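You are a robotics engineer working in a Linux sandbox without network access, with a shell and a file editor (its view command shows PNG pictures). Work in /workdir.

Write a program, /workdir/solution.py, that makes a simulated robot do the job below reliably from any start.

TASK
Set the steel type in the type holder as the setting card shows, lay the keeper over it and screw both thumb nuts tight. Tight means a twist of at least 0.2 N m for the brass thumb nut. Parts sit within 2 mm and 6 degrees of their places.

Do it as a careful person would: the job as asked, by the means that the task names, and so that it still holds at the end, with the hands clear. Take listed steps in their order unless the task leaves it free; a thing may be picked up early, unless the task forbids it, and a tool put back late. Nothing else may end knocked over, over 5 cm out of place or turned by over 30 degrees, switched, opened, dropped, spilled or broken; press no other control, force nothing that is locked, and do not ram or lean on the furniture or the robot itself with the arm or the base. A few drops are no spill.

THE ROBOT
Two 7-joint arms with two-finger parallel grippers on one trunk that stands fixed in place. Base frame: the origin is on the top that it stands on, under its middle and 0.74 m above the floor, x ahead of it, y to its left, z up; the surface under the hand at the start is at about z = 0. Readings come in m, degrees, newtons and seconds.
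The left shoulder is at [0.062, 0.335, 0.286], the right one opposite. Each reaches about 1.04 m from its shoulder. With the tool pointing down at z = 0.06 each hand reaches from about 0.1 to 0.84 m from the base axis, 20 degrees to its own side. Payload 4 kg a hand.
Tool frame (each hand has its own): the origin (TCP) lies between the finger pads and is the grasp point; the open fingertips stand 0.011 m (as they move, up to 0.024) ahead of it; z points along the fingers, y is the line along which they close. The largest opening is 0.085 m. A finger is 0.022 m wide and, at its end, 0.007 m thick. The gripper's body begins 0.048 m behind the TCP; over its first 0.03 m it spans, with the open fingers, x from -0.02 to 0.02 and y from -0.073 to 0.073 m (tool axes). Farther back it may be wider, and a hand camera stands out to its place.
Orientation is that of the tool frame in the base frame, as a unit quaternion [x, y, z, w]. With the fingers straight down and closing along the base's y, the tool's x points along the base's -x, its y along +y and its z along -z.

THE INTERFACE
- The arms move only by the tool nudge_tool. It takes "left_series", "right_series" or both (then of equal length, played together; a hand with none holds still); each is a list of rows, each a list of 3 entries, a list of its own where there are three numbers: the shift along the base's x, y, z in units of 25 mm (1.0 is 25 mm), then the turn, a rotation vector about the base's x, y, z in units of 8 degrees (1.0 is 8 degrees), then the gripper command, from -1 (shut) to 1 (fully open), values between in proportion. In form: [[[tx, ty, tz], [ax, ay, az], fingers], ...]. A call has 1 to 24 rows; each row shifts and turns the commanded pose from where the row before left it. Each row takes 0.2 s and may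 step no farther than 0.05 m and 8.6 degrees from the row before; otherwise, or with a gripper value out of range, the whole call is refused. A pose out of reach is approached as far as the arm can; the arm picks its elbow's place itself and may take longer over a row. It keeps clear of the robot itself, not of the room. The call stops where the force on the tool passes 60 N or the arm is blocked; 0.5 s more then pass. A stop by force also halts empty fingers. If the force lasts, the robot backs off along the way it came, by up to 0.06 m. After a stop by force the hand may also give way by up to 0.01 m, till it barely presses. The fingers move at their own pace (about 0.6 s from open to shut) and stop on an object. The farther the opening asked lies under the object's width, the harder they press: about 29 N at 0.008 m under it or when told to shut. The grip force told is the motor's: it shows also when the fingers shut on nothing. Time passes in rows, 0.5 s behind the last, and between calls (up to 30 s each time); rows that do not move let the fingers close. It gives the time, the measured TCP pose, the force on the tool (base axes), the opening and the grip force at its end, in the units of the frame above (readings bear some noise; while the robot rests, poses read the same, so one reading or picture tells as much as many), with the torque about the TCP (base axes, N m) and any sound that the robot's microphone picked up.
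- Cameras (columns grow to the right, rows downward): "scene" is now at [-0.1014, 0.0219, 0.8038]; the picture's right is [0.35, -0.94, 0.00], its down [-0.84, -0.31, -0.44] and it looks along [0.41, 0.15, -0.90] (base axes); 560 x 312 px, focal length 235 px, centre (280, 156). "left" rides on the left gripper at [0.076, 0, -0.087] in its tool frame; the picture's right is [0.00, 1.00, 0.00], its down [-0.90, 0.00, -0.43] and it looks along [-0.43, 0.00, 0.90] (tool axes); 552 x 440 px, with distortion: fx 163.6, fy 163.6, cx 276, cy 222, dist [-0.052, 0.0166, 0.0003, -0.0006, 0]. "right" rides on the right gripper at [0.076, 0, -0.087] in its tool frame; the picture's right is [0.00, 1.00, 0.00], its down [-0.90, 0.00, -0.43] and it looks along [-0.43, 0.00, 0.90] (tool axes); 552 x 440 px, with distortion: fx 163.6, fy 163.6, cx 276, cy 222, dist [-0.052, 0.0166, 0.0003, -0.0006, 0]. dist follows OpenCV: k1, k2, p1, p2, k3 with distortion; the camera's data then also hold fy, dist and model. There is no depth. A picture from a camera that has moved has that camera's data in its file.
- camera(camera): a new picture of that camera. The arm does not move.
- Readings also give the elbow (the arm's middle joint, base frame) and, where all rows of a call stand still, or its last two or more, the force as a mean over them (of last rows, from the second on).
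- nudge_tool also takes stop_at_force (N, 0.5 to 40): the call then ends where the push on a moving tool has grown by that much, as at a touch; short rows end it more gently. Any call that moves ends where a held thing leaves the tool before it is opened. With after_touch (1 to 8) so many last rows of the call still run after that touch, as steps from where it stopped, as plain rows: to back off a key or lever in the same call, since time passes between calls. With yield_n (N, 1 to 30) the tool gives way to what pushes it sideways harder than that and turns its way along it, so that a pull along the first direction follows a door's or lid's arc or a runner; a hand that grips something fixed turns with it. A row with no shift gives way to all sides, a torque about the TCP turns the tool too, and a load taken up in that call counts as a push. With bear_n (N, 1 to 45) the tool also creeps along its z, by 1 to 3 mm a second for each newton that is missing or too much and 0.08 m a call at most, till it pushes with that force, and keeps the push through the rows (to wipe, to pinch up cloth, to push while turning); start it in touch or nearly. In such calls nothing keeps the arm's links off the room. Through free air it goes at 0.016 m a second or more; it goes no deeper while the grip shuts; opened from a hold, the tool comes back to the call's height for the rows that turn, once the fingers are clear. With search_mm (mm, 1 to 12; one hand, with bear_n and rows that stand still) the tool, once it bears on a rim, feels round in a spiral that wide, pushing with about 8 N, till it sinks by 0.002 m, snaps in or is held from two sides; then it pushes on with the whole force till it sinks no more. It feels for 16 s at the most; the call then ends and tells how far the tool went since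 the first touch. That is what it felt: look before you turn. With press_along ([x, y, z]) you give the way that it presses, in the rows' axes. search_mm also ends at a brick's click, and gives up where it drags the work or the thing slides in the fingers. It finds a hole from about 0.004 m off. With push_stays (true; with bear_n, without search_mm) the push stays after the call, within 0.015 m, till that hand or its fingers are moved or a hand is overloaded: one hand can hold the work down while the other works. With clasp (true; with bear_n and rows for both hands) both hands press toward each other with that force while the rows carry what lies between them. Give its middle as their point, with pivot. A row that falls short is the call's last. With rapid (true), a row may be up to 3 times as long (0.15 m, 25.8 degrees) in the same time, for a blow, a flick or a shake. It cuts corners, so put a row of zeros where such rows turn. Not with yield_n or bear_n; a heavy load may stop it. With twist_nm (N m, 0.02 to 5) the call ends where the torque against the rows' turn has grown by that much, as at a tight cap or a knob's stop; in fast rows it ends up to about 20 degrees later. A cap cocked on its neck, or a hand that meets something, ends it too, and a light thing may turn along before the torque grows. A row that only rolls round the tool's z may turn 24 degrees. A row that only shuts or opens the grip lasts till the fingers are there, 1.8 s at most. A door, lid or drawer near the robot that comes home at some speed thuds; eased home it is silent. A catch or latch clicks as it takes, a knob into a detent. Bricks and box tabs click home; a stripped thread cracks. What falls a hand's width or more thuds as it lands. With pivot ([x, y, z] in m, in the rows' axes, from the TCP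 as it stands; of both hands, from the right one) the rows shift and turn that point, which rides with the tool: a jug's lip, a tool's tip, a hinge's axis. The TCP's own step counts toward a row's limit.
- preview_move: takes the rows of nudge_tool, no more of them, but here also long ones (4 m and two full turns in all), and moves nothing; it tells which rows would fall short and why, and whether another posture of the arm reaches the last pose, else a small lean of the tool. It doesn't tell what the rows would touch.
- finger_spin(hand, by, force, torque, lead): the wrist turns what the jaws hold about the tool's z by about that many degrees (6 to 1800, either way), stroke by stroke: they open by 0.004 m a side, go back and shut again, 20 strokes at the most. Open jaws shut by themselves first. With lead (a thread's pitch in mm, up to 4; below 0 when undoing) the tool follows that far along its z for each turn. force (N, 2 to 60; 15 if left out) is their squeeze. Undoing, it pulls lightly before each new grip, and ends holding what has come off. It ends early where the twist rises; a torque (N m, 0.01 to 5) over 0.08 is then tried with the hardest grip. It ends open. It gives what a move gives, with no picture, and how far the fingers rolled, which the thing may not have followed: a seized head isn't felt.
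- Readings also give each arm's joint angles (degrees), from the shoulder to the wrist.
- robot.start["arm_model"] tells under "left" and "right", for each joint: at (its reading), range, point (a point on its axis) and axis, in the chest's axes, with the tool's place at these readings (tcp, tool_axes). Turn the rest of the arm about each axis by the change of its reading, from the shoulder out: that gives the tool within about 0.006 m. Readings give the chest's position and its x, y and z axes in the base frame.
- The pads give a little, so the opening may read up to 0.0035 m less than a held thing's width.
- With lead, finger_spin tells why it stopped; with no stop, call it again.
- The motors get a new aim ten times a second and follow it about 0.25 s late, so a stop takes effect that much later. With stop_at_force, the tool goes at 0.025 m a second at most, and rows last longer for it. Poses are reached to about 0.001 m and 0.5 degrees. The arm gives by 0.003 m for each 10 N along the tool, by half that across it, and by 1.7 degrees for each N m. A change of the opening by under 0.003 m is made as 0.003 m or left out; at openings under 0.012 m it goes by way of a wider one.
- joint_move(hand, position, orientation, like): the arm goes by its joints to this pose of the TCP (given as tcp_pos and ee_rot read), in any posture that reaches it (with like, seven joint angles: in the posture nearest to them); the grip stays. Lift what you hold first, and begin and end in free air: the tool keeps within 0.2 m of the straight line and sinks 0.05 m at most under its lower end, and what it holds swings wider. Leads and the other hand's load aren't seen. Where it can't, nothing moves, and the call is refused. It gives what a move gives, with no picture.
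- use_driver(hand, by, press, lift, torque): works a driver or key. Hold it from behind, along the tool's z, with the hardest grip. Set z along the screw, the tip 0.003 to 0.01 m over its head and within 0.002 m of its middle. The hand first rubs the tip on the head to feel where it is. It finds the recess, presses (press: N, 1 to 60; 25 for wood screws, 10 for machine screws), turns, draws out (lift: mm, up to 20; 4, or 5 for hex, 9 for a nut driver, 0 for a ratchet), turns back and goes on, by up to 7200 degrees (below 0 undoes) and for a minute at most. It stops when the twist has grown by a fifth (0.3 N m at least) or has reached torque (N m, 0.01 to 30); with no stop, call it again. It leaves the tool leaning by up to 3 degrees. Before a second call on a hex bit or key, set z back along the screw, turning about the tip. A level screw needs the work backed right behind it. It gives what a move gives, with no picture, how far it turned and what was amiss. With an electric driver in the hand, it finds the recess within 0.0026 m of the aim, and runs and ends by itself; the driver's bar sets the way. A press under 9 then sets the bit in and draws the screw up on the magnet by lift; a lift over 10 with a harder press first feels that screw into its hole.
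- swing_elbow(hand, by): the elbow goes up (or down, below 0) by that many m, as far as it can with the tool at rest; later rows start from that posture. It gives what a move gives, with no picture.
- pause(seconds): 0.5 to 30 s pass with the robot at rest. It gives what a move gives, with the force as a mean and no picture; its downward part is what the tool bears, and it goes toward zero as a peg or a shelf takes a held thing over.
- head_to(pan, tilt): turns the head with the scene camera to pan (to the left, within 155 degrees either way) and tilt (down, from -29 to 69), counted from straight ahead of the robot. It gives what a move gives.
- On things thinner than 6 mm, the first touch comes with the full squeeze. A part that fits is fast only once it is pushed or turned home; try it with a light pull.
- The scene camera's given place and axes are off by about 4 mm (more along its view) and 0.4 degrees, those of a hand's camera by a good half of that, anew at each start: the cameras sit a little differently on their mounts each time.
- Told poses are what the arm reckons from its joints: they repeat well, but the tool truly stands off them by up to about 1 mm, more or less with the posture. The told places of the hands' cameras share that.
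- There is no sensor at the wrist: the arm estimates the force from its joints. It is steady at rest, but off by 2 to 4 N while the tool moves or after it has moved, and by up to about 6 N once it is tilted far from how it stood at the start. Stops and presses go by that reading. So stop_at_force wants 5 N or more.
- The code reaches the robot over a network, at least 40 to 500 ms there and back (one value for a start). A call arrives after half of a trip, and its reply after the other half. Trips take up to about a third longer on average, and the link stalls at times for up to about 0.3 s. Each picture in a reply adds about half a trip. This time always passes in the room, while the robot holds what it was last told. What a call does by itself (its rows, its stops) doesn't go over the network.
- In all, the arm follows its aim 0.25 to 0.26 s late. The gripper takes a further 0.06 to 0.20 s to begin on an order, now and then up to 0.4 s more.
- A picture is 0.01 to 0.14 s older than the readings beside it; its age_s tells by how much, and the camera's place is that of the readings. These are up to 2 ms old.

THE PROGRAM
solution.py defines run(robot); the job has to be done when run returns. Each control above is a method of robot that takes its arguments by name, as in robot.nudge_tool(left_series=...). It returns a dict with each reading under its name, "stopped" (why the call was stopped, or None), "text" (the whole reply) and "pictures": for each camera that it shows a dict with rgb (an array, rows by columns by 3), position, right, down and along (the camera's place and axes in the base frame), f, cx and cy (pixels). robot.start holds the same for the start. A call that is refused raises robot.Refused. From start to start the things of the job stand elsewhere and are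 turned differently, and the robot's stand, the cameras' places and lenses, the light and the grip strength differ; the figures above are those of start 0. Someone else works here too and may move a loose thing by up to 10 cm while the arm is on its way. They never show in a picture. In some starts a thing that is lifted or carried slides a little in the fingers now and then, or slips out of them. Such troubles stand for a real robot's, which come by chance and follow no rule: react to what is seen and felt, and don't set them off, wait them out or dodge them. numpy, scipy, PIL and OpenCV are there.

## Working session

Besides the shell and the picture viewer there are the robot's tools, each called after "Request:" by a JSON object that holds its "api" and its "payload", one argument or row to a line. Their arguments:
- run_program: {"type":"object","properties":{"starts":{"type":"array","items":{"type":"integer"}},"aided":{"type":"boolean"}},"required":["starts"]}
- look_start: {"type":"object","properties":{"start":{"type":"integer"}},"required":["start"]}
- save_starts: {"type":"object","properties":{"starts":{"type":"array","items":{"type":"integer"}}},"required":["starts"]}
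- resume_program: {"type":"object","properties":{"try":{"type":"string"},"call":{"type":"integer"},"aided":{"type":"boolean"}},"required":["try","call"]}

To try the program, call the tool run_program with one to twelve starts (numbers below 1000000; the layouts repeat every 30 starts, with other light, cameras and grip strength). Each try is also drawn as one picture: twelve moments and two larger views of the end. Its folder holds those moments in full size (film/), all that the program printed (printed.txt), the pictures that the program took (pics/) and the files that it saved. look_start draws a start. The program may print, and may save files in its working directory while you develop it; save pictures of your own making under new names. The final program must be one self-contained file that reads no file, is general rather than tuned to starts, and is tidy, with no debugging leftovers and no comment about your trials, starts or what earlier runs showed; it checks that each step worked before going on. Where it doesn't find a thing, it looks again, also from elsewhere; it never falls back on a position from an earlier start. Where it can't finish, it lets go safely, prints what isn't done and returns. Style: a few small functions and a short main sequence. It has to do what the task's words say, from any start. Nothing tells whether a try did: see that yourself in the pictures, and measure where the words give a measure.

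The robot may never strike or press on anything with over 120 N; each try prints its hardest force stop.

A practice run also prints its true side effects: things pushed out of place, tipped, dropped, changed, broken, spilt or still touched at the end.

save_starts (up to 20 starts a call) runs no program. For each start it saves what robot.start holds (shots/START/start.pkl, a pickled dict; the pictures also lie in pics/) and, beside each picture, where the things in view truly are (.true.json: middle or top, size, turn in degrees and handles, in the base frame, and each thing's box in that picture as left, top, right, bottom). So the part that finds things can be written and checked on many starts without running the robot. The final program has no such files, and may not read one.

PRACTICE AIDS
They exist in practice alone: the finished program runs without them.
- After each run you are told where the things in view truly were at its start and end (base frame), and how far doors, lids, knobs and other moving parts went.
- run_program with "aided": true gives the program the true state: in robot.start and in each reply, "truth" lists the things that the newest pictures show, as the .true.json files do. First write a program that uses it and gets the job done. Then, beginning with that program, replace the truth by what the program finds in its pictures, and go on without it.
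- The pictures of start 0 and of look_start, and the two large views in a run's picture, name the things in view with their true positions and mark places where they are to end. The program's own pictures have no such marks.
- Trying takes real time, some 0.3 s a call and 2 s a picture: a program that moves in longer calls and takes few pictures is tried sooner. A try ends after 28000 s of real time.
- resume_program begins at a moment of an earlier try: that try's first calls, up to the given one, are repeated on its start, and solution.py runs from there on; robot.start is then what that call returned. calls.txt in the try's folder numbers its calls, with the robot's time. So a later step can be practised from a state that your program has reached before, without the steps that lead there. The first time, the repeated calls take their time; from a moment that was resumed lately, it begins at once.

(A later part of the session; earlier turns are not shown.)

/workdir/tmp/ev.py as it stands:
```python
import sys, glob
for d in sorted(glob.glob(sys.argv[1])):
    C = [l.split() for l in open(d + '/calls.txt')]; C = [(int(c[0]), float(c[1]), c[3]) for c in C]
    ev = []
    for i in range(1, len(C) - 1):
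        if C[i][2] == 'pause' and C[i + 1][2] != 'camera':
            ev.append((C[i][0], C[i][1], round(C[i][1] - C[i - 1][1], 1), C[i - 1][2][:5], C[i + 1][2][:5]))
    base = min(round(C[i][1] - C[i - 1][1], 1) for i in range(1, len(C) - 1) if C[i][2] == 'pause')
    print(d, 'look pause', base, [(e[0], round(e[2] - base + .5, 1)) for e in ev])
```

Request:
{"api": "run_program", "payload": {
  "starts": [429,434,435,436,437,438,439,440,441,442,443,444]
}}

```text
start 429: the program ran to its end; ended at 15043 s after 9526 calls; force stops 1, the hardest at 60 N; side effects: none; picture: runs/073_start429/film.png
truly, at the start (base frame, m): figure seven type middle [0.185, 0.429, 0.025], turned -115.0 degrees; dash type middle [0.158, 0.371, 0.025], turned -115.0 degrees; letter k type middle [0.145, 0.342, 0.025], turned -115.0 degrees; figure two type middle [0.233, 0.389, 0.025], turned -115.0 degrees; letter p type middle [0.206, 0.331, 0.025], turned -115.0 degrees; figure three type middle [0.153, -0.156, 0.025], turned -77.0 degrees; figure five type middle [0.161, -0.187, 0.025], turned -77.0 degrees; letter l type middle [0.168, -0.218, 0.025], turned -77.0 degrees; figure seven type middle [0.208, -0.127, 0.025], turned -77.0 degrees; figure four type middle [0.223, -0.189, 0.025], turned -77.0 degrees; type keeper middle [0.282, 0.11, 0.02], turned -88.0 degrees; brass thumb nut middle [0.315, 0.349, 0.008], turned -56.0 degrees; brass thumb nut middle [0.298, -0.099, 0.008], turned -110.0 degrees; setting card middle [0.461, 0.331, 0.133], turned -88.0 degrees; type holder leaflet middle [0.512, -0.198, 0.133], turned -87.0 degrees; letter f type middle [0.215, -0.158, 0.025], turned -77.0 degrees
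truly, at the end (base frame, m): figure two type middle [0.195, 0.138, 0.027], turned -90.0 degrees; figure seven type middle [0.195, 0.106, 0.027], turned -90.0 degrees; type keeper middle [0.195, 0.13, 0.039], turned -90.0 degrees; brass thumb nut middle [0.23, 0.542, 0.014], turned -4.0 degrees; brass thumb nut middle [0.196, 0.236, 0.049], turned -40.0 degrees; outer plate middle [0.162, -0.807, 0.02], turned -90.0 degrees; push-on clip middle [0.217, -0.807, 0.019], turned -90.0 degrees; outer plate middle [0.272, -0.807, 0.02], turned -90.0 degrees; plate board middle [0.245, -0.86, 0.011], turned -90.0 degrees; push-on clip middle [0.327, -0.807, 0.019], turned -90.0 degrees; inner plate middle [0.162, -0.913, 0.02], turned -90.0 degrees; inner plate middle [0.217, -0.913, 0.02], turned -90.0 degrees; inner plate middle [0.272, -0.913, 0.02], turned -90.0 degrees; nylon roller middle [0.275, -1.015, 0.008], turned -90.0 degrees; letter e type middle [0.171, 0.4, 0.025], turned -115.0 degrees
Stopped: no hand can take the nut to its place. Not done: screwing the thumb nuts tight.

start 434: the program ran to its end; ended at 2162 s after 815 calls; force stops 0; side effects: none; picture: runs/073_start434/film.png
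truly, at the start (base frame, m): figure seven type middle [0.256, 0.44, 0.025], turned -118.0 degrees; dash type middle [0.225, 0.384, 0.025], turned -118.0 degrees; letter k type middle [0.21, 0.356, 0.025], turned -118.0 degrees; figure two type middle [0.301, 0.398, 0.025], turned -118.0 degrees; letter p type middle [0.271, 0.342, 0.025], turned -118.0 degrees; figure three type middle [0.134, -0.115, 0.025], turned -70.0 degrees; figure five type middle [0.145, -0.145, 0.025], turned -70.0 degrees; letter l type middle [0.156, -0.175, 0.025], turned -70.0 degrees; figure seven type middle [0.185, -0.079, 0.025], turned -70.0 degrees; figure four type middle [0.207, -0.14, 0.025], turned -70.0 degrees; type keeper middle [0.39, 0.156, 0.02], turned -111.0 degrees; brass thumb nut middle [0.39, 0.341, 0.008], turned -70.0 degrees; brass thumb nut middle [0.363, -0.06, 0.008], turned -85.0 degrees; type holder leaflet middle [0.543, -0.226, 0.133], turned -81.0 degrees; setting card middle [0.578, 0.329, 0.133], turned -86.0 degrees; letter f type middle [0.196, -0.11, 0.025], turned -70.0 degrees
truly, at the end (base frame, m): figure seven type middle [0.247, 0.182, 0.027], turned -90.0 degrees; dash type middle [0.247, 0.118, 0.027], turned -90.0 degrees; letter k type middle [0.247, 0.198, 0.027], turned -90.0 degrees; figure two type middle [0.247, 0.134, 0.027], turned -90.0 degrees; letter p type middle [0.247, 0.054, 0.027], turned -90.0 degrees; figure three type middle [0.247, 0.166, 0.027], turned -90.0 degrees; figure five type middle [0.247, 0.15, 0.027], turned -90.0 degrees; letter l type middle [0.247, 0.07, 0.027], turned -90.0 degrees; figure seven type middle [0.247, 0.102, 0.027], turned -90.0 degrees; figure four type middle [0.247, 0.086, 0.027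], turned -90.0 degrees; type keeper middle [0.247, 0.126, 0.039], turned -90.0 degrees; brass thumb nut middle [0.247, 0.02, 0.049], turned -106.0 degrees; brass thumb nut middle [0.247, 0.232, 0.049], turned -66.0 degrees; outer plate middle [0.212, -0.807, 0.02], turned -90.0 degrees; push-on clip middle [0.267, -0.807, 0.019], turned -90.0 degrees; outer plate middle [0.322, -0.807, 0.02], turned -90.0 degrees

start 435: the program ran to its end; ended at 1901 s after 617 calls; force stops 0; side effects: none; picture: runs/073_start435/film.png
truly, at the start (base frame, m): figure seven type middle [0.186, 0.412, 0.025], turned -104.0 degrees; dash type middle [0.171, 0.35, 0.025], turned -104.0 degrees; letter k type middle [0.163, 0.319, 0.025], turned -104.0 degrees; figure two type middle [0.24, 0.382, 0.025], turned -104.0 degrees; letter p type middle [0.225, 0.32, 0.025], turned -104.0 degrees; figure three type middle [0.118, -0.142, 0.025], turned -81.0 degrees; figure five type middle [0.123, -0.174, 0.025], turned -81.0 degrees; letter l type middle [0.128, -0.205, 0.025], turned -81.0 degrees; figure seven type middle [0.175, -0.116, 0.025], turned -81.0 degrees; figure four type middle [0.185, -0.18, 0.025], turned -81.0 degrees; type keeper middle [0.276, 0.125, 0.02], turned -86.0 degrees; brass thumb nut middle [0.325, 0.357, 0.008], turned -116.0 degrees; brass thumb nut middle [0.334, -0.082, 0.008], turned -125.0 degrees; setting card middle [0.486, 0.325, 0.133], turned -86.0 degrees; type holder leaflet middle [0.528, -0.124, 0.133], turned -86.0 degrees; figure one type middle [0.233, 0.351, 0.025], turned -104.0 degrees
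truly, at the end (base frame, m): figure seven type middle [0.196, 0.186, 0.027], turned -90.0 degrees; dash type middle [0.196, 0.122, 0.027], turned -90.0 degrees; letter k type middle [0.196, 0.202, 0.027], turned -90.0 degrees; figure two type middle [0.196, 0.138, 0.027], turned -90.0 degrees; letter p type middle [0.196, 0.058, 0.027], turned -91.0 degrees; figure three type middle [0.196, 0.17, 0.027], turned -90.0 degrees; figure five type middle [0.196, 0.154, 0.027], turned -90.0 degrees; letter l type middle [0.196, 0.074, 0.027], turned -90.0 degrees; figure seven type middle [0.196, 0.106, 0.027], turned -90.0 degrees; figure four type middle [0.196, 0.09, 0.027], turned -90.0 degrees; type keeper middle [0.196, 0.129, 0.039], turned -91.0 degrees; brass thumb nut middle [0.195, 0.024, 0.049], turned 173.0 degrees; brass thumb nut middle [0.196, 0.236, 0.049], turned -15.0 degrees; outer plate middle [0.162, -0.807, 0.02], turned -90.0 degrees; push-on clip middle [0.217, -0.807, 0.019], turned -90.0 degrees; outer plate middle [0.272, -0.807, 0.02], turned -90.0 degrees

start 436: the program ran to its end; ended at 1917 s after 664 calls; force stops 0; side effects: none; picture: runs/073_start436/film.png
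truly, at the start (base frame, m): figure seven type middle [0.214, 0.451, 0.025], turned -60.0 degrees; dash type middle [0.247, 0.395, 0.025], turned -60.0 degrees; letter k type middle [0.263, 0.368, 0.025], turned -60.0 degrees; figure two type middle [0.274, 0.467, 0.025], turned -60.0 degrees; letter p type middle [0.306, 0.412, 0.025], turned -60.0 degrees; figure three type middle [0.148, -0.091, 0.025], turned -115.0 degrees; figure five type middle [0.134, -0.12, 0.025], turned -115.0 degrees; letter l type middle [0.12, -0.149, 0.025], turned -115.0 degrees; figure seven type middle [0.209, -0.102, 0.025], turned -115.0 degrees; figure four type middle [0.182, -0.16, 0.025], turned -115.0 degrees; type keeper middle [0.342, 0.117, 0.02], turned -103.0 degrees; brass thumb nut middle [0.332, 0.279, 0.008], turned -62.0 degrees; brass thumb nut middle [0.319, -0.073, 0.008], turned -108.0 degrees; type holder leaflet middle [0.537, -0.096, 0.133], turned -82.0 degrees; setting card middle [0.509, 0.352, 0.133], turned -90.0 degrees; figure one type middle [0.29, 0.44, 0.025], turned -60.0 degrees
truly, at the end (base frame, m): figure seven type middle [0.245, 0.185, 0.027], turned -90.0 degrees; dash type middle [0.245, 0.122, 0.027], turned -89.0 degrees; letter k type middle [0.246, 0.201, 0.027], turned -90.0 degrees; figure two type middle [0.245, 0.138, 0.027], turned -90.0 degrees; letter p type middle [0.245, 0.058, 0.027], turned -90.0 degrees; figure three type middle [0.245, 0.169, 0.027], turned -91.0 degrees; figure five type middle [0.246, 0.154, 0.027], turned -90.0 degrees; letter l type middle [0.245, 0.074, 0.027], turned -89.0 degrees; figure seven type middle [0.245, 0.106, 0.027], turned -92.0 degrees; figure four type middle [0.245, 0.09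, 0.027], turned -90.0 degrees; type keeper middle [0.245, 0.129, 0.039], turned -90.0 degrees; brass thumb nut middle [0.245, 0.024, 0.049], turned 78.0 degrees; brass thumb nut middle [0.246, 0.236, 0.049], turned -68.0 degrees; outer plate middle [0.212, -0.807, 0.02], turned -90.0 degrees; push-on clip middle [0.267, -0.807, 0.019], turned -90.0 degrees; outer plate middle [0.322, -0.807, 0.02], turned -90.0 degrees

start 437: the program ran to its end; ended at 1714 s after 621 calls; force stops 0; side effects: none; picture: runs/073_start437/film.png
truly, at the start (base frame, m): figure seven type middle [0.209, 0.399, 0.025], turned -76.0 degrees; dash type middle [0.225, 0.337, 0.025], turned -76.0 degrees; letter k type middle [0.233, 0.306, 0.025], turned -76.0 degrees; figure two type middle [0.271, 0.398, 0.025], turned -76.0 degrees; letter p type middle [0.287, 0.336, 0.025], turned -76.0 degrees; figure three type middle [0.171, -0.122, 0.025], turned -103.0 degrees; figure five type middle [0.164, -0.153, 0.025], turned -103.0 degrees; letter l type middle [0.157, -0.184, 0.025], turned -103.0 degrees; figure seven type middle [0.233, -0.12, 0.025], turned -103.0 degrees; figure four type middle [0.219, -0.182, 0.025], turned -103.0 degrees; type keeper middle [0.342, 0.126, 0.02], turned -102.0 degrees; brass thumb nut middle [0.413, 0.332, 0.008], turned -87.0 degrees; brass thumb nut middle [0.33, -0.055, 0.008], turned -106.0 degrees; setting card middle [0.568, 0.324, 0.133], turned -84.0 degrees; keeper rest middle [0.342, 0.126, 0.009], turned -102.0 degrees; type holder leaflet middle [0.54, -0.203, 0.133], turned -81.0 degrees
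truly, at the end (base frame, m): figure seven type middle [0.244, 0.106, 0.027], turned -91.0 degrees; dash type middle [0.245, 0.122, 0.027], turned -90.0 degrees; letter k type middle [0.245, 0.202, 0.027], turned -90.0 degrees; figure two type middle [0.245, 0.138, 0.027], turned -91.0 degrees; letter p type middle [0.244, 0.058, 0.027], turned -91.0 degrees; figure three type middle [0.245, 0.17, 0.027], turned -90.0 degrees; figure five type middle [0.245, 0.154, 0.027], turned -90.0 degrees; letter l type middle [0.244, 0.074, 0.027], turned -91.0 degrees; figure seven type middle [0.245, 0.186, 0.027], turned -91.0 degrees; figure four type middle [0.244, 0.09, 0.027], turned -91.0 degrees; type keeper middle [0.245, 0.13, 0.039], turned -91.0 degrees; brass thumb nut middle [0.243, 0.024, 0.049], turned -95.0 degrees; brass thumb nut middle [0.246, 0.236, 0.049], turned -52.0 degrees; outer plate middle [0.212, -0.807, 0.02], turned -90.0 degrees; push-on clip middle [0.267, -0.807, 0.019], turned -90.0 degrees; outer plate middle [0.322, -0.807, 0.02], turned -90.0 degrees
A thumb nut is drawn as tight as the fingers can, but the twist reading does not confirm 0.25 N m.
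A thumb nut is drawn as tight as the fingers can, but the twist reading does not confirm 0.25 N m.

start 438: the program ran to its end; ended at 2651 s after 1058 calls; force stops 0; side effects: none; picture: runs/073_start438/film.png
truly, at the start (base frame, m): figure seven type middle [0.177, 0.516, 0.025], turned -96.0 degrees; dash type middle [0.17, 0.452, 0.025], turned -96.0 degrees; letter k type middle [0.167, 0.421, 0.025], turned -96.0 degrees; figure two type middle [0.235, 0.494, 0.025], turned -96.0 degrees; letter p type middle [0.228, 0.43, 0.025], turned -96.0 degrees; figure three type middle [0.199, -0.025, 0.025], turned -92.0 degrees; figure five type middle [0.198, -0.057, 0.025], turned -92.0 degrees; letter l type middle [0.197, -0.089, 0.025], turned -92.0 degrees; figure seven type middle [0.259, -0.011, 0.025], turned -92.0 degrees; figure four type middle [0.258, -0.075, 0.025], turned -92.0 degrees; type keeper middle [0.365, 0.208, 0.02], turned -100.0 degrees; brass thumb nut middle [0.373, 0.453, 0.008], turned -117.0 degrees; brass thumb nut middle [0.278, 0.068, 0.008], turned -80.0 degrees; letter f type middle [0.259, -0.043, 0.025], turned -92.0 degrees; type holder leaflet middle [0.539, -0.147, 0.133], turned -91.0 degrees; setting card middle [0.527, 0.345, 0.133], turned -90.0 degrees
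truly, at the end (base frame, m): dash type middle [0.245, 0.222, 0.027], turned -91.0 degrees; letter p type middle [0.243, 0.158, 0.027], turned -91.0 degrees; letter l type middle [0.244, 0.174, 0.027], turned -91.0 degrees; figure seven type middle [0.244, 0.206, 0.027], turned -91.0 degrees; figure four type middle [0.244, 0.19, 0.027], turned -91.0 degrees; type keeper middle [0.245, 0.23, 0.039], turned -91.0 degrees; brass thumb nut middle [0.243, 0.124, 0.049], turned 145.0 degrees; brass thumb nut middle [0.247, 0.336, 0.049], turned -20.0 degrees; outer plate middle [0.212, -0.707, 0.02], turned -90.0 degrees; inner plate middle [0.212, -0.813, 0.02], turned -90.0 degrees; push-on clip middle [0.267, -0.707, 0.019], turned -90.0 degrees; inner plate middle [0.267, -0.813, 0.02], turned -90.0 degrees; plate board middle [0.295, -0.76, 0.011], turned -90.0 degrees; outer plate middle [0.322, -0.707, 0.02], turned -90.0 degrees; inner plate middle [0.322, -0.813, 0.02], turned -90.0 degrees; push-on clip middle [0.377, -0.707, 0.019], turned -90.0 degrees
A thumb nut is drawn as tight as the fingers can, but the twist reading does not confirm 0.25 N m.

start 439: the program ran to its end; ended at 1831 s after 629 calls; force stops 0; side effects: none; picture: runs/073_start439/film.png
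truly, at the start (base frame, m): figure seven type middle [0.237, 0.441, 0.025], turned -102.0 degrees; dash type middle [0.224, 0.379, 0.025], turned -102.0 degrees; letter k type middle [0.217, 0.347, 0.025], turned -102.0 degrees; figure two type middle [0.293, 0.413, 0.025], turned -102.0 degrees; letter p type middle [0.279, 0.35, 0.025], turned -102.0 degrees; figure three type middle [0.142, -0.085, 0.025], turned -126.0 degrees; figure five type middle [0.124, -0.11, 0.025], turned -126.0 degrees; letter l type middle [0.105, -0.136, 0.025], turned -126.0 degrees; figure seven type middle [0.2, -0.107, 0.025], turned -126.0 degrees; figure four type middle [0.162, -0.159, 0.025], turned -126.0 degrees; type keeper middle [0.353, 0.117, 0.02], turned -91.0 degrees; brass thumb nut middle [0.382, 0.316, 0.008], turned -77.0 degrees; brass thumb nut middle [0.348, -0.054, 0.008], turned -114.0 degrees; figure one type middle [0.286, 0.381, 0.025], turned -102.0 degrees; setting card middle [0.549, 0.302, 0.133], turned -85.0 degrees; letter e type middle [0.231, 0.41, 0.025], turned -102.0 degrees
truly, at the end (base frame, m): figure seven type middle [0.245, 0.106, 0.027], turned -90.0 degrees; dash type middle [0.245, 0.121, 0.027], turned -91.0 degrees; letter k type middle [0.246, 0.201, 0.027], turned -91.0 degrees; figure two type middle [0.245, 0.138, 0.027], turned -91.0 degrees; letter p type middle [0.244, 0.058, 0.027], turned -91.0 degrees; figure three type middle [0.245, 0.169, 0.027], turned -92.0 degrees; figure five type middle [0.245, 0.154, 0.027], turned -92.0 degrees; letter l type middle [0.244, 0.074, 0.027], turned -91.0 degrees; figure seven type middle [0.246, 0.186, 0.027], turned -91.0 degrees; figure four type middle [0.244, 0.09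, 0.027], turned -91.0 degrees; type keeper middle [0.245, 0.129, 0.039], turned -91.0 degrees; brass thumb nut middle [0.243, 0.023, 0.049], turned -72.0 degrees; brass thumb nut middle [0.247, 0.235, 0.049], turned -68.0 degrees; outer plate middle [0.212, -0.807, 0.02], turned -90.0 degrees; push-on clip middle [0.267, -0.807, 0.019], turned -90.0 degrees; outer plate middle [0.322, -0.807, 0.02], turned -90.0 degrees

start 440: the program ran to its end; ended at 1926 s after 610 calls; force stops 0; side effects: none; picture: runs/073_start440/film.png
truly, at the start (base frame, m): figure seven type middle [0.183, 0.452, 0.025], turned -69.0 degrees; dash type middle [0.206, 0.392, 0.025], turned -69.0 degrees; letter k type middle [0.217, 0.362, 0.025], turned -69.0 degrees; figure two type middle [0.245, 0.458, 0.025], turned -69.0 degrees; letter p type middle [0.267, 0.398, 0.025], turned -69.0 degrees; figure three type middle [0.193, -0.091, 0.025], turned -73.0 degrees; figure five type middle [0.202, -0.122, 0.025], turned -73.0 degrees; letter l type middle [0.211, -0.153, 0.025], turned -73.0 degrees; figure seven type middle [0.246, -0.059, 0.025], turned -73.0 degrees; figure four type middle [0.264, -0.12, 0.025], turned -73.0 degrees; type keeper middle [0.401, 0.176, 0.02], turned -90.0 degrees; brass thumb nut middle [0.358, 0.381, 0.008], turned -106.0 degrees; brass thumb nut middle [0.356, -0.059, 0.008], turned -81.0 degrees; letter f type middle [0.255, -0.089, 0.025], turned -73.0 degrees; setting card middle [0.565, 0.298, 0.133], turned -95.0 degrees; type block middle [0.226, -0.098, 0.008], turned -73.0 degrees
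truly, at the end (base frame, m): figure seven type middle [0.295, 0.236, 0.027], turned -92.0 degrees; dash type middle [0.294, 0.172, 0.027], turned -91.0 degrees; letter k type middle [0.296, 0.252, 0.027], turned -91.0 degrees; figure two type middle [0.295, 0.188, 0.027], turned -91.0 degrees; letter p type middle [0.294, 0.108, 0.027], turned -90.0 degrees; figure three type middle [0.295, 0.22, 0.027], turned -91.0 degrees; figure five type middle [0.295, 0.204, 0.027], turned -91.0 degrees; letter l type middle [0.294, 0.124, 0.027], turned -91.0 degrees; figure seven type middle [0.295, 0.156, 0.027], turned -91.0 degrees; figure four type middle [0.294, 0.14, 0.027], turned -91.0 degrees; type keeper middle [0.295, 0.18, 0.039], turned -91.0 degrees; brass thumb nut middle [0.294, 0.074, 0.049], turned 171.0 degrees; brass thumb nut middle [0.296, 0.286, 0.049], turned -82.0 degrees; outer plate middle [0.262, -0.757, 0.02], turned -90.0 degrees; push-on clip middle [0.317, -0.757, 0.019], turned -90.0 degrees; inner plate middle [0.262, -0.863, 0.02], turned -90.0 degrees

start 441: the program ran to its end; ended at 1864 s after 617 calls; force stops 0; side effects: none; picture: runs/073_start441/film.png
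truly, at the start (base frame, m): figure seven type middle [0.126, 0.556, 0.025], turned -79.0 degrees; dash type middle [0.139, 0.493, 0.025], turned -79.0 degrees; letter k type middle [0.145, 0.461, 0.025], turned -79.0 degrees; figure two type middle [0.188, 0.551, 0.025], turned -79.0 degrees; letter p type middle [0.2, 0.488, 0.025], turned -79.0 degrees; figure three type middle [0.181, -0.038, 0.025], turned -63.0 degrees; figure five type middle [0.196, -0.067, 0.025], turned -63.0 degrees; letter l type middle [0.211, -0.095, 0.025], turned -63.0 degrees; figure seven type middle [0.227, 0.004, 0.025], turned -63.0 degrees; figure four type middle [0.256, -0.053, 0.025], turned -63.0 degrees; type keeper middle [0.349, 0.202, 0.02], turned -107.0 degrees; brass thumb nut middle [0.296, 0.456, 0.008], turned -101.0 degrees; brass thumb nut middle [0.449, 0.119, 0.008], turned -72.0 degrees; letter f type middle [0.242, -0.025, 0.025], turned -63.0 degrees; type holder leaflet middle [0.527, -0.159, 0.133], turned -95.0 degrees; type block middle [0.215, -0.038, 0.008], turned -63.0 degrees
truly, at the end (base frame, m): figure seven type middle [0.244, 0.206, 0.027], turned -91.0 degrees; dash type middle [0.244, 0.222, 0.027], turned -91.0 degrees; figure two type middle [0.245, 0.238, 0.027], turned -91.0 degrees; letter p type middle [0.244, 0.158, 0.027], turned -91.0 degrees; figure five type middle [0.245, 0.254, 0.027], turned -91.0 degrees; letter l type middle [0.244, 0.174, 0.027], turned -91.0 degrees; figure four type middle [0.244, 0.19, 0.027], turned -91.0 degrees; type keeper middle [0.245, 0.23, 0.039], turned -91.0 degrees; brass thumb nut middle [0.243, 0.124, 0.049], turned -168.0 degrees; brass thumb nut middle [0.247, 0.336, 0.049],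 turned -67.0 degrees; outer plate middle [0.212, -0.707, 0.02], turned -90.0 degrees; inner plate middle [0.212, -0.813, 0.02], turned -90.0 degrees; push-on clip middle [0.267, -0.707, 0.019], turned -90.0 degrees; inner plate middle [0.267, -0.813, 0.02], turned -90.0 degrees; plate board middle [0.295, -0.76, 0.011], turned -90.0 degrees; outer plate middle [0.322, -0.707, 0.02], turned -90.0 degrees

start 442: the program ran to its end; ended at 2036 s after 675 calls; force stops 0; side effects: none; picture: runs/073_start442/film.png
truly, at the start (base frame, m): figure seven type middle [0.141, 0.078, 0.025], turned -60.0 degrees; dash type middle [0.173, 0.022, 0.025], turned -60.0 degrees; letter k type middle [0.189, -0.005, 0.025], turned -60.0 degrees; figure two type middle [0.201, 0.094, 0.025], turned -60.0 degrees; letter p type middle [0.233, 0.039, 0.025], turned -60.0 degrees; figure three type middle [0.218, -0.445, 0.025], turned -56.0 degrees; figure five type middle [0.236, -0.472, 0.025], turned -56.0 degrees; letter l type middle [0.253, -0.498, 0.025], turned -56.0 degrees; figure seven type middle [0.258, -0.398, 0.025], turned -56.0 degrees; figure four type middle [0.294, -0.452, 0.025], turned -56.0 degrees; type keeper middle [0.379, -0.172, 0.02], turned -108.0 degrees; brass thumb nut middle [0.38, 0.035, 0.008], turned -108.0 degrees; brass thumb nut middle [0.413, -0.348, 0.008], turned -107.0 degrees; type holder leaflet middle [0.565, -0.497, 0.133], turned -93.0 degrees; letter f type middle [0.276, -0.425, 0.025], turned -56.0 degrees; type block middle [0.251, -0.442, 0.008], turned -56.0 degrees
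truly, at the end (base frame, m): figure seven type middle [0.238, -0.191, 0.027], turned -89.0 degrees; dash type middle [0.238, -0.175, 0.027], turned -89.0 degrees; letter k type middle [0.236, -0.095, 0.027], turned -89.0 degrees; figure two type middle [0.237, -0.159, 0.027], turned -89.0 degrees; letter p type middle [0.239, -0.239, 0.027], turned -89.0 degrees; figure three type middle [0.236, -0.127, 0.027], turned -89.0 degrees; figure five type middle [0.237, -0.143, 0.027], turned -89.0 degrees; letter l type middle [0.239, -0.223, 0.027], turned -89.0 degrees; figure seven type middle [0.236, -0.111, 0.027], turned -89.0 degrees; figure four type middle [0.238, -0.207, 0.027], turned -89.0 degrees; type keeper middle [0.237, -0.167, 0.039], turned -89.0 degrees; brass thumb nut middle [0.24, -0.273, 0.049], turned -95.0 degrees; brass thumb nut middle [0.235, -0.061, 0.049], turned -31.0 degrees; letter r type middle [0.199, -0.419, 0.025], turned -56.0 degrees; type block middle [0.251, -0.442, 0.008], turned -56.0 degrees; letter f type middle [0.276, -0.425, 0.025], turned -56.0 degrees
A thumb nut is drawn as tight as the fingers can, but the twist reading does not confirm 0.25 N m.
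A thumb nut is drawn as tight as the fingers can, but the twist reading does not confirm 0.25 N m.

start 443: the program ran to its end; ended at 1781 s after 677 calls; force stops 0; side effects: none; picture: runs/073_start443/film.png
truly, at the start (base frame, m): figure seven type middle [0.23, 0.452, 0.025], turned -92.0 degrees; dash type middle [0.228, 0.388, 0.025], turned -92.0 degrees; letter k type middle [0.227, 0.356, 0.025], turned -92.0 degrees; figure two type middle [0.289, 0.434, 0.025], turned -92.0 degrees; letter p type middle [0.287, 0.37, 0.025], turned -92.0 degrees; figure three type middle [0.103, -0.028, 0.025], turned -94.0 degrees; figure five type middle [0.101, -0.06, 0.025], turned -94.0 degrees; letter l type middle [0.098, -0.092, 0.025], turned -94.0 degrees; figure seven type middle [0.164, -0.017, 0.025], turned -94.0 degrees; figure four type middle [0.159, -0.081, 0.025], turned -94.0 degrees; type keeper middle [0.333, 0.121, 0.02], turned -99.0 degrees; brass thumb nut middle [0.363, 0.327, 0.008], turned -84.0 degrees; brass thumb nut middle [0.251, -0.058, 0.008], turned -70.0 degrees; setting card middle [0.514, 0.327, 0.133], turned -96.0 degrees; figure one type middle [0.288, 0.402, 0.025], turned -92.0 degrees; keeper rest middle [0.333, 0.121, 0.009], turned -99.0 degrees
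truly, at the end (base frame, m): figure seven type middle [0.246, 0.186, 0.027], turned -90.0 degrees; dash type middle [0.246, 0.122, 0.027], turned -90.0 degrees; letter k type middle [0.246, 0.202, 0.027], turned -90.0 degrees; figure two type middle [0.246, 0.138, 0.027], turned -90.0 degrees; letter p type middle [0.246, 0.058, 0.027], turned -92.0 degrees; figure three type middle [0.246, 0.17, 0.027], turned -90.0 degrees; figure five type middle [0.246, 0.154, 0.027], turned -90.0 degrees; letter l type middle [0.246, 0.074, 0.027], turned -90.0 degrees; figure seven type middle [0.246, 0.106, 0.027], turned -90.0 degrees; figure four type middle [0.245, 0.09, 0.027], turned -91.0 degrees; type keeper middle [0.246, 0.13, 0.039], turned -90.0 degrees; brass thumb nut middle [0.245, 0.024, 0.049], turned -89.0 degrees; brass thumb nut middle [0.247, 0.236, 0.049], turned -14.0 degrees; outer plate middle [0.212, -0.807, 0.02], turned -90.0 degrees; push-on clip middle [0.267, -0.807, 0.019], turned -90.0 degrees; outer plate middle [0.322, -0.807, 0.02], turned -90.0 degrees
A thumb nut is drawn as tight as the fingers can, but the twist reading does not confirm 0.25 N m.
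A thumb nut is drawn as tight as the fingers can, but the twist reading does not confirm 0.25 N m.

start 444: the program ran to its end; ended at 2441 s after 982 calls; force stops 0; side effects: none; picture: runs/073_start444/film.png
truly, at the start (base frame, m): figure seven type middle [0.206, 0.473, 0.025], turned -120.0 degrees; dash type middle [0.174, 0.417, 0.025], turned -120.0 degrees; letter k type middle [0.158, 0.389, 0.025], turned -120.0 degrees; figure two type middle [0.25, 0.429, 0.025], turned -120.0 degrees; letter p type middle [0.218, 0.374, 0.025], turned -120.0 degrees; figure three type middle [0.198, -0.138, 0.025], turned -102.0 degrees; figure five type middle [0.191, -0.169, 0.025], turned -102.0 degrees; letter l type middle [0.184, -0.201, 0.025], turned -102.0 degrees; figure seven type middle [0.26, -0.135, 0.025], turned -102.0 degrees; figure four type middle [0.246, -0.198, 0.025], turned -102.0 degrees; type keeper middle [0.305, 0.146, 0.02], turned -86.0 degrees; brass thumb nut middle [0.309, 0.302, 0.008], turned -96.0 degrees; brass thumb nut middle [0.322, -0.051, 0.008], turned -62.0 degrees; setting card middle [0.494, 0.256, 0.133], turned -100.0 degrees; keeper rest middle [0.305, 0.146, 0.009], turned -86.0 degrees; figure one type middle [0.234, 0.401, 0.025], turned -120.0 degrees
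truly, at the end (base frame, m): figure seven type middle [0.196, 0.185, 0.027], turned -90.0 degrees; dash type middle [0.196, 0.121, 0.027], turned -91.0 degrees; letter k type middle [0.196, 0.201, 0.027], turned -91.0 degrees; figure five type middle [0.196, 0.153, 0.027], turned -90.0 degrees; letter l type middle [0.196, 0.073, 0.027], turned -90.0 degrees; figure four type middle [0.195, 0.089, 0.027], turned -90.0 degrees; type keeper middle [0.196, 0.129, 0.039], turned -90.0 degrees; brass thumb nut middle [0.197, 0.235, 0.049], turned -17.0 degrees; brass thumb nut middle [0.195, 0.023, 0.049], turned -60.0 degrees; outer plate middle [0.162, -0.807, 0.02], turned -90.0 degrees; push-on clip middle [0.217, -0.807, 0.019], turned -90.0 degrees; outer plate middle [0.272, -0.807, 0.02], turned -90.0 degrees; plate board middle [0.245, -0.86, 0.011], turned -90.0 degrees; push-on clip middle [0.327, -0.807, 0.019], turned -90.0 degrees; inner plate middle [0.162, -0.913, 0.02], turned -90.0 degrees; inner plate middle [0.217, -0.913, 0.02], turned -90.0 degrees
```

```bash
cd /workdir && cmp solution.py tmp/final_e.py && echo same && ./py tmp/lines.py 073 "{434:(.247,.126,-90),435:(.196,.129,-91),436:(.245,.129,-90),437:(.245,.13,-91),438:(.245,.23,-91),439:(.245,.129,-91),440:(.295,.18,-91),441:(.245,.23,-91),442:(.237,-.167,-89),443:(.246,.13,-90),444:(.196,.129,-90)}"; python3 tmp/ev.py 'runs/073_start4[34][0-9]' | cut -c1-400; cat runs/073_start429/printed.txt; grep -n finger_spin runs/073_start429/calls.txt | awk '{printf "%s:%s ", $1,$2}' | cut -c1-1200
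```

```text
same
runs/073_start434 look pause 1.1 [(164, 1.6), (166, 1.6), (168, 1.6), (173, 1.3), (253, 1.1), (299, 1.0), (811, 1.1)]
runs/073_start435 look pause 1.3 [(614, 1.0)]
runs/073_start436 look pause 1.1 [(360, 1.0), (660, 1.1)]
runs/073_start437 look pause 1.0 [(617, 1.0)]
runs/073_start438 look pause 1.1 [(154, 1.6), (157, 1.6), (159, 1.6), (161, 1.6), (162, 1.0), (221, 1.5), (223, 1.6), (225, 1.7), (226, 1.0), (276, 1.6), (278, 1.6), (280, 1.6), (281, 1.2), (331, 1.6), (333, 1.6), (335, 1.6), (336, 1.1), (396, 1.7), (398, 1.6), (400, 1.6), (401, 1.1), (452, 1.6), (454, 1.6), (456, 1.6), (457, 1.1), (517, 1.6), (519, 1.6), (521, 1.6), (522, 1.1), (539, 1.6), (645, 
runs/073_start439 look pause 1.1 [(625, 1.0)]
runs/073_start440 look pause 1.2 [(607, 1.0)]
runs/073_start441 look pause 1.3 [(614, 1.1)]
runs/073_start442 look pause 1.3 [(205, 1.6), (207, 1.6), (211, 1.3), (671, 1.1)]
runs/073_start443 look pause 1.0 [(395, 1.0), (673, 1.0)]
runs/073_start444 look pause 1.1 [(140, 1.0), (516, 1.0), (524, 1.5), (685, 1.5), (978, 1.0)]
Stopped: no hand can take the nut to its place. Not done: screwing the thumb nuts tight.
703:703:966.8 704:704:1039.0 705:705:1076.5 706:706:1087.7 707:707:1099.1 708:708:1137.3 710:710:1178.1 712:712:1217.2 714:714:1258.2 716:716:1299.0 718:718:1338.0 720:720:1376.1 722:722:1415.2 724:724:1428.2 725:725:1440.4 
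```

View /workdir/tmp/lines.png

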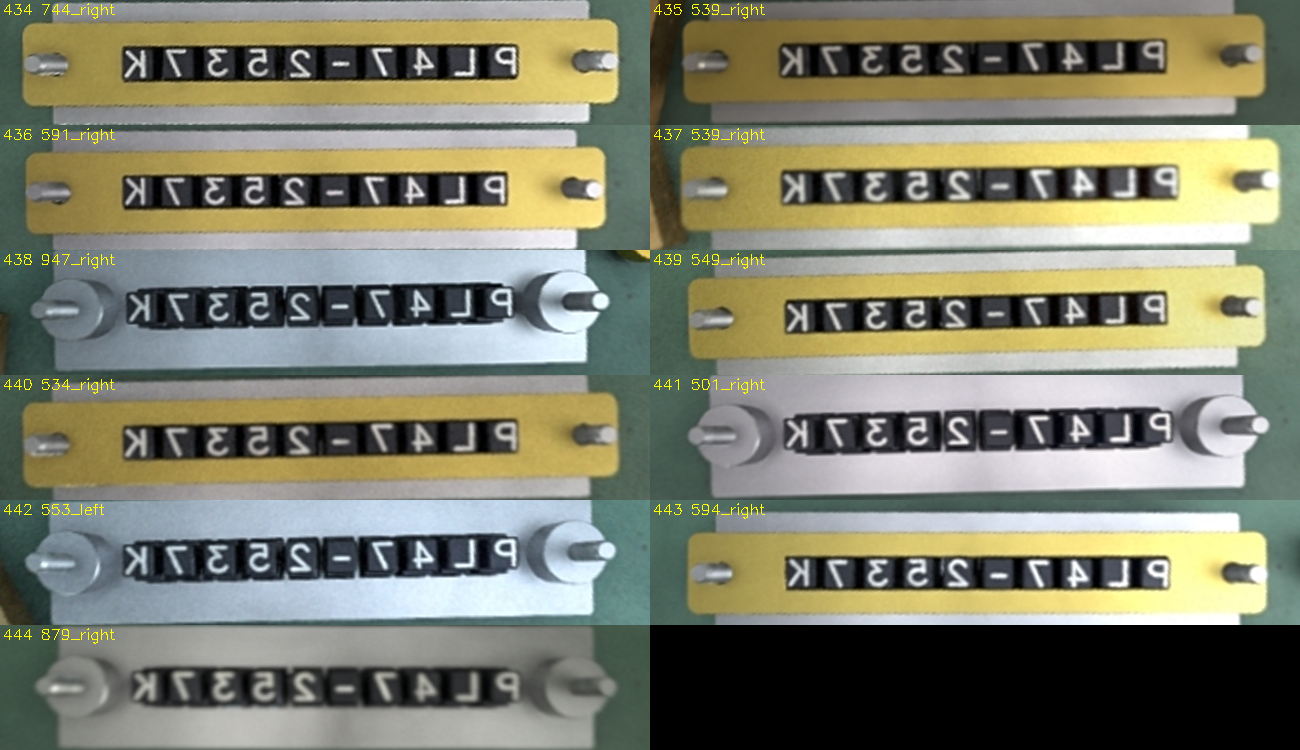

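View /workdir/runs/073_start429/film.png

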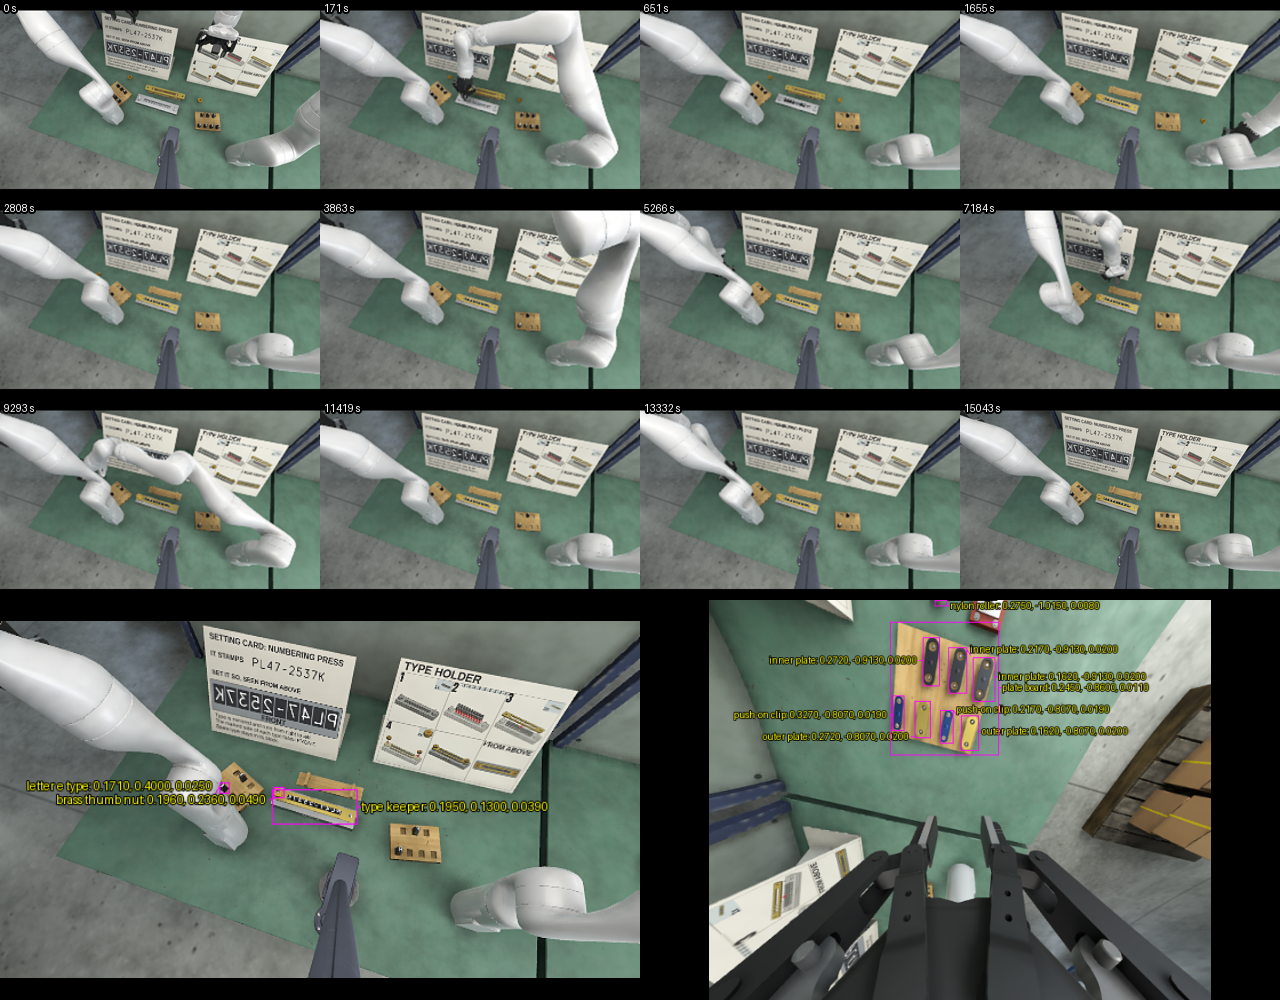

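```bash
cd /workdir && cat > tmp/evpics.py <<'EOF'
import glob, cv2, numpy as np
def tile(start, call, later):
    d=f'runs/073_start{start}'
    C=[l.split() for l in open(d+'/calls.txt')]; cams=[int(c[0]) for c in C if c[3]=='camera']
    P=sorted((p for p in glob.glob(d+'/pics/*.png') if not p.split('/')[-1].startswith('000_')), key=lambda p:int(p.split('/')[-1].split('_')[0]))
    k=min(len(P)-1,len(cams)-1,int(np.searchsorted(cams,call))+later)
    im=cv2.resize(cv2.imread(P[k]),(320,255)); cv2.putText(im,f'{start} ev{call} call{cams[k]} {len(P)}/{len(cams)}',(2,14),0,.45,(0,255,255)); return im
E=[(434,173),(434,253),(434,299),(436,360),(438,162),(442,211),(443,395),(444,140),(444,516),(429,745)]
T=[tile(s,c,l) for s,c in E for l in (0,2)]
cv2.imwrite('tmp/v.png',np.vstack([np.hstack(T[i:i+4]) for i in range(0,len(T),4)]))
EOF
./py tmp/evpics.py; python3 - <<'EOF'
C=[l.split() for l in open('/workdir/runs/073_start429/calls.txt')]
print(' '.join(f"{c[0]}:{c[3][:3]}" for c in C[724:800]))
EOF
python3 -m py_compile solution.py && awk 'length>120' solution.py | wc -l; grep -nE "open\(|pickle|truth|TODO|debug|start [0-9]" solution.py
```

```text
725:fin 726:nud 727:pre 728:nud 729:pau 730:cam 731:nud 732:pre 733:nud 734:nud 735:swi 736:pre 737:pre 738:pre 739:pre 740:pre 741:pre 742:pre 743:pre 744:pre 745:pre 746:pre 747:pre 748:pre 749:pre 750:pre 751:pre 752:pre 753:pre 754:pre 755:pre 756:pre 757:pre 758:pre 759:pre 760:pre 761:pre 762:nud 763:swi 764:pre 765:nud 766:nud 767:nud 768:nud 769:pau 770:cam 771:nud 772:nud 773:nud 774:nud 775:nud 776:nud 777:nud 778:pre 779:nud 780:nud 781:pau 782:nud 783:pre 784:nud 785:nud 786:pau 787:cam 788:pre 789:nud 790:pau 791:cam 792:pre 793:nud 794:pau 795:cam 796:pre 797:nud 798:pau 799:cam 800:pre
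0
```

View /workdir/tmp/v.png

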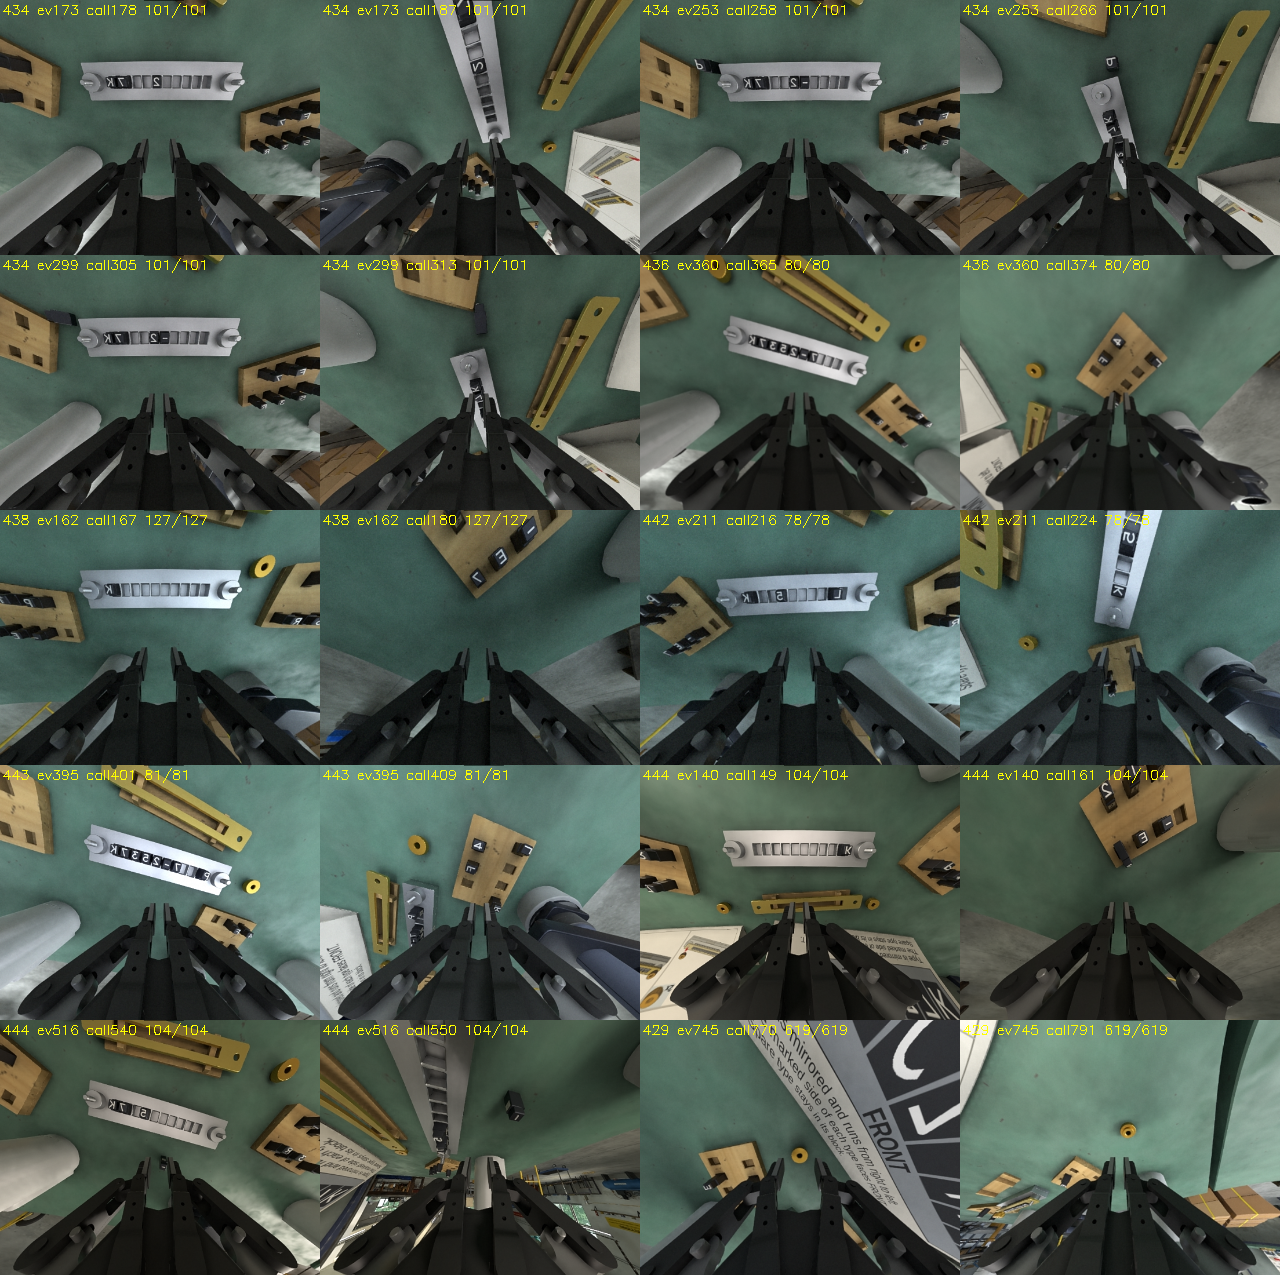

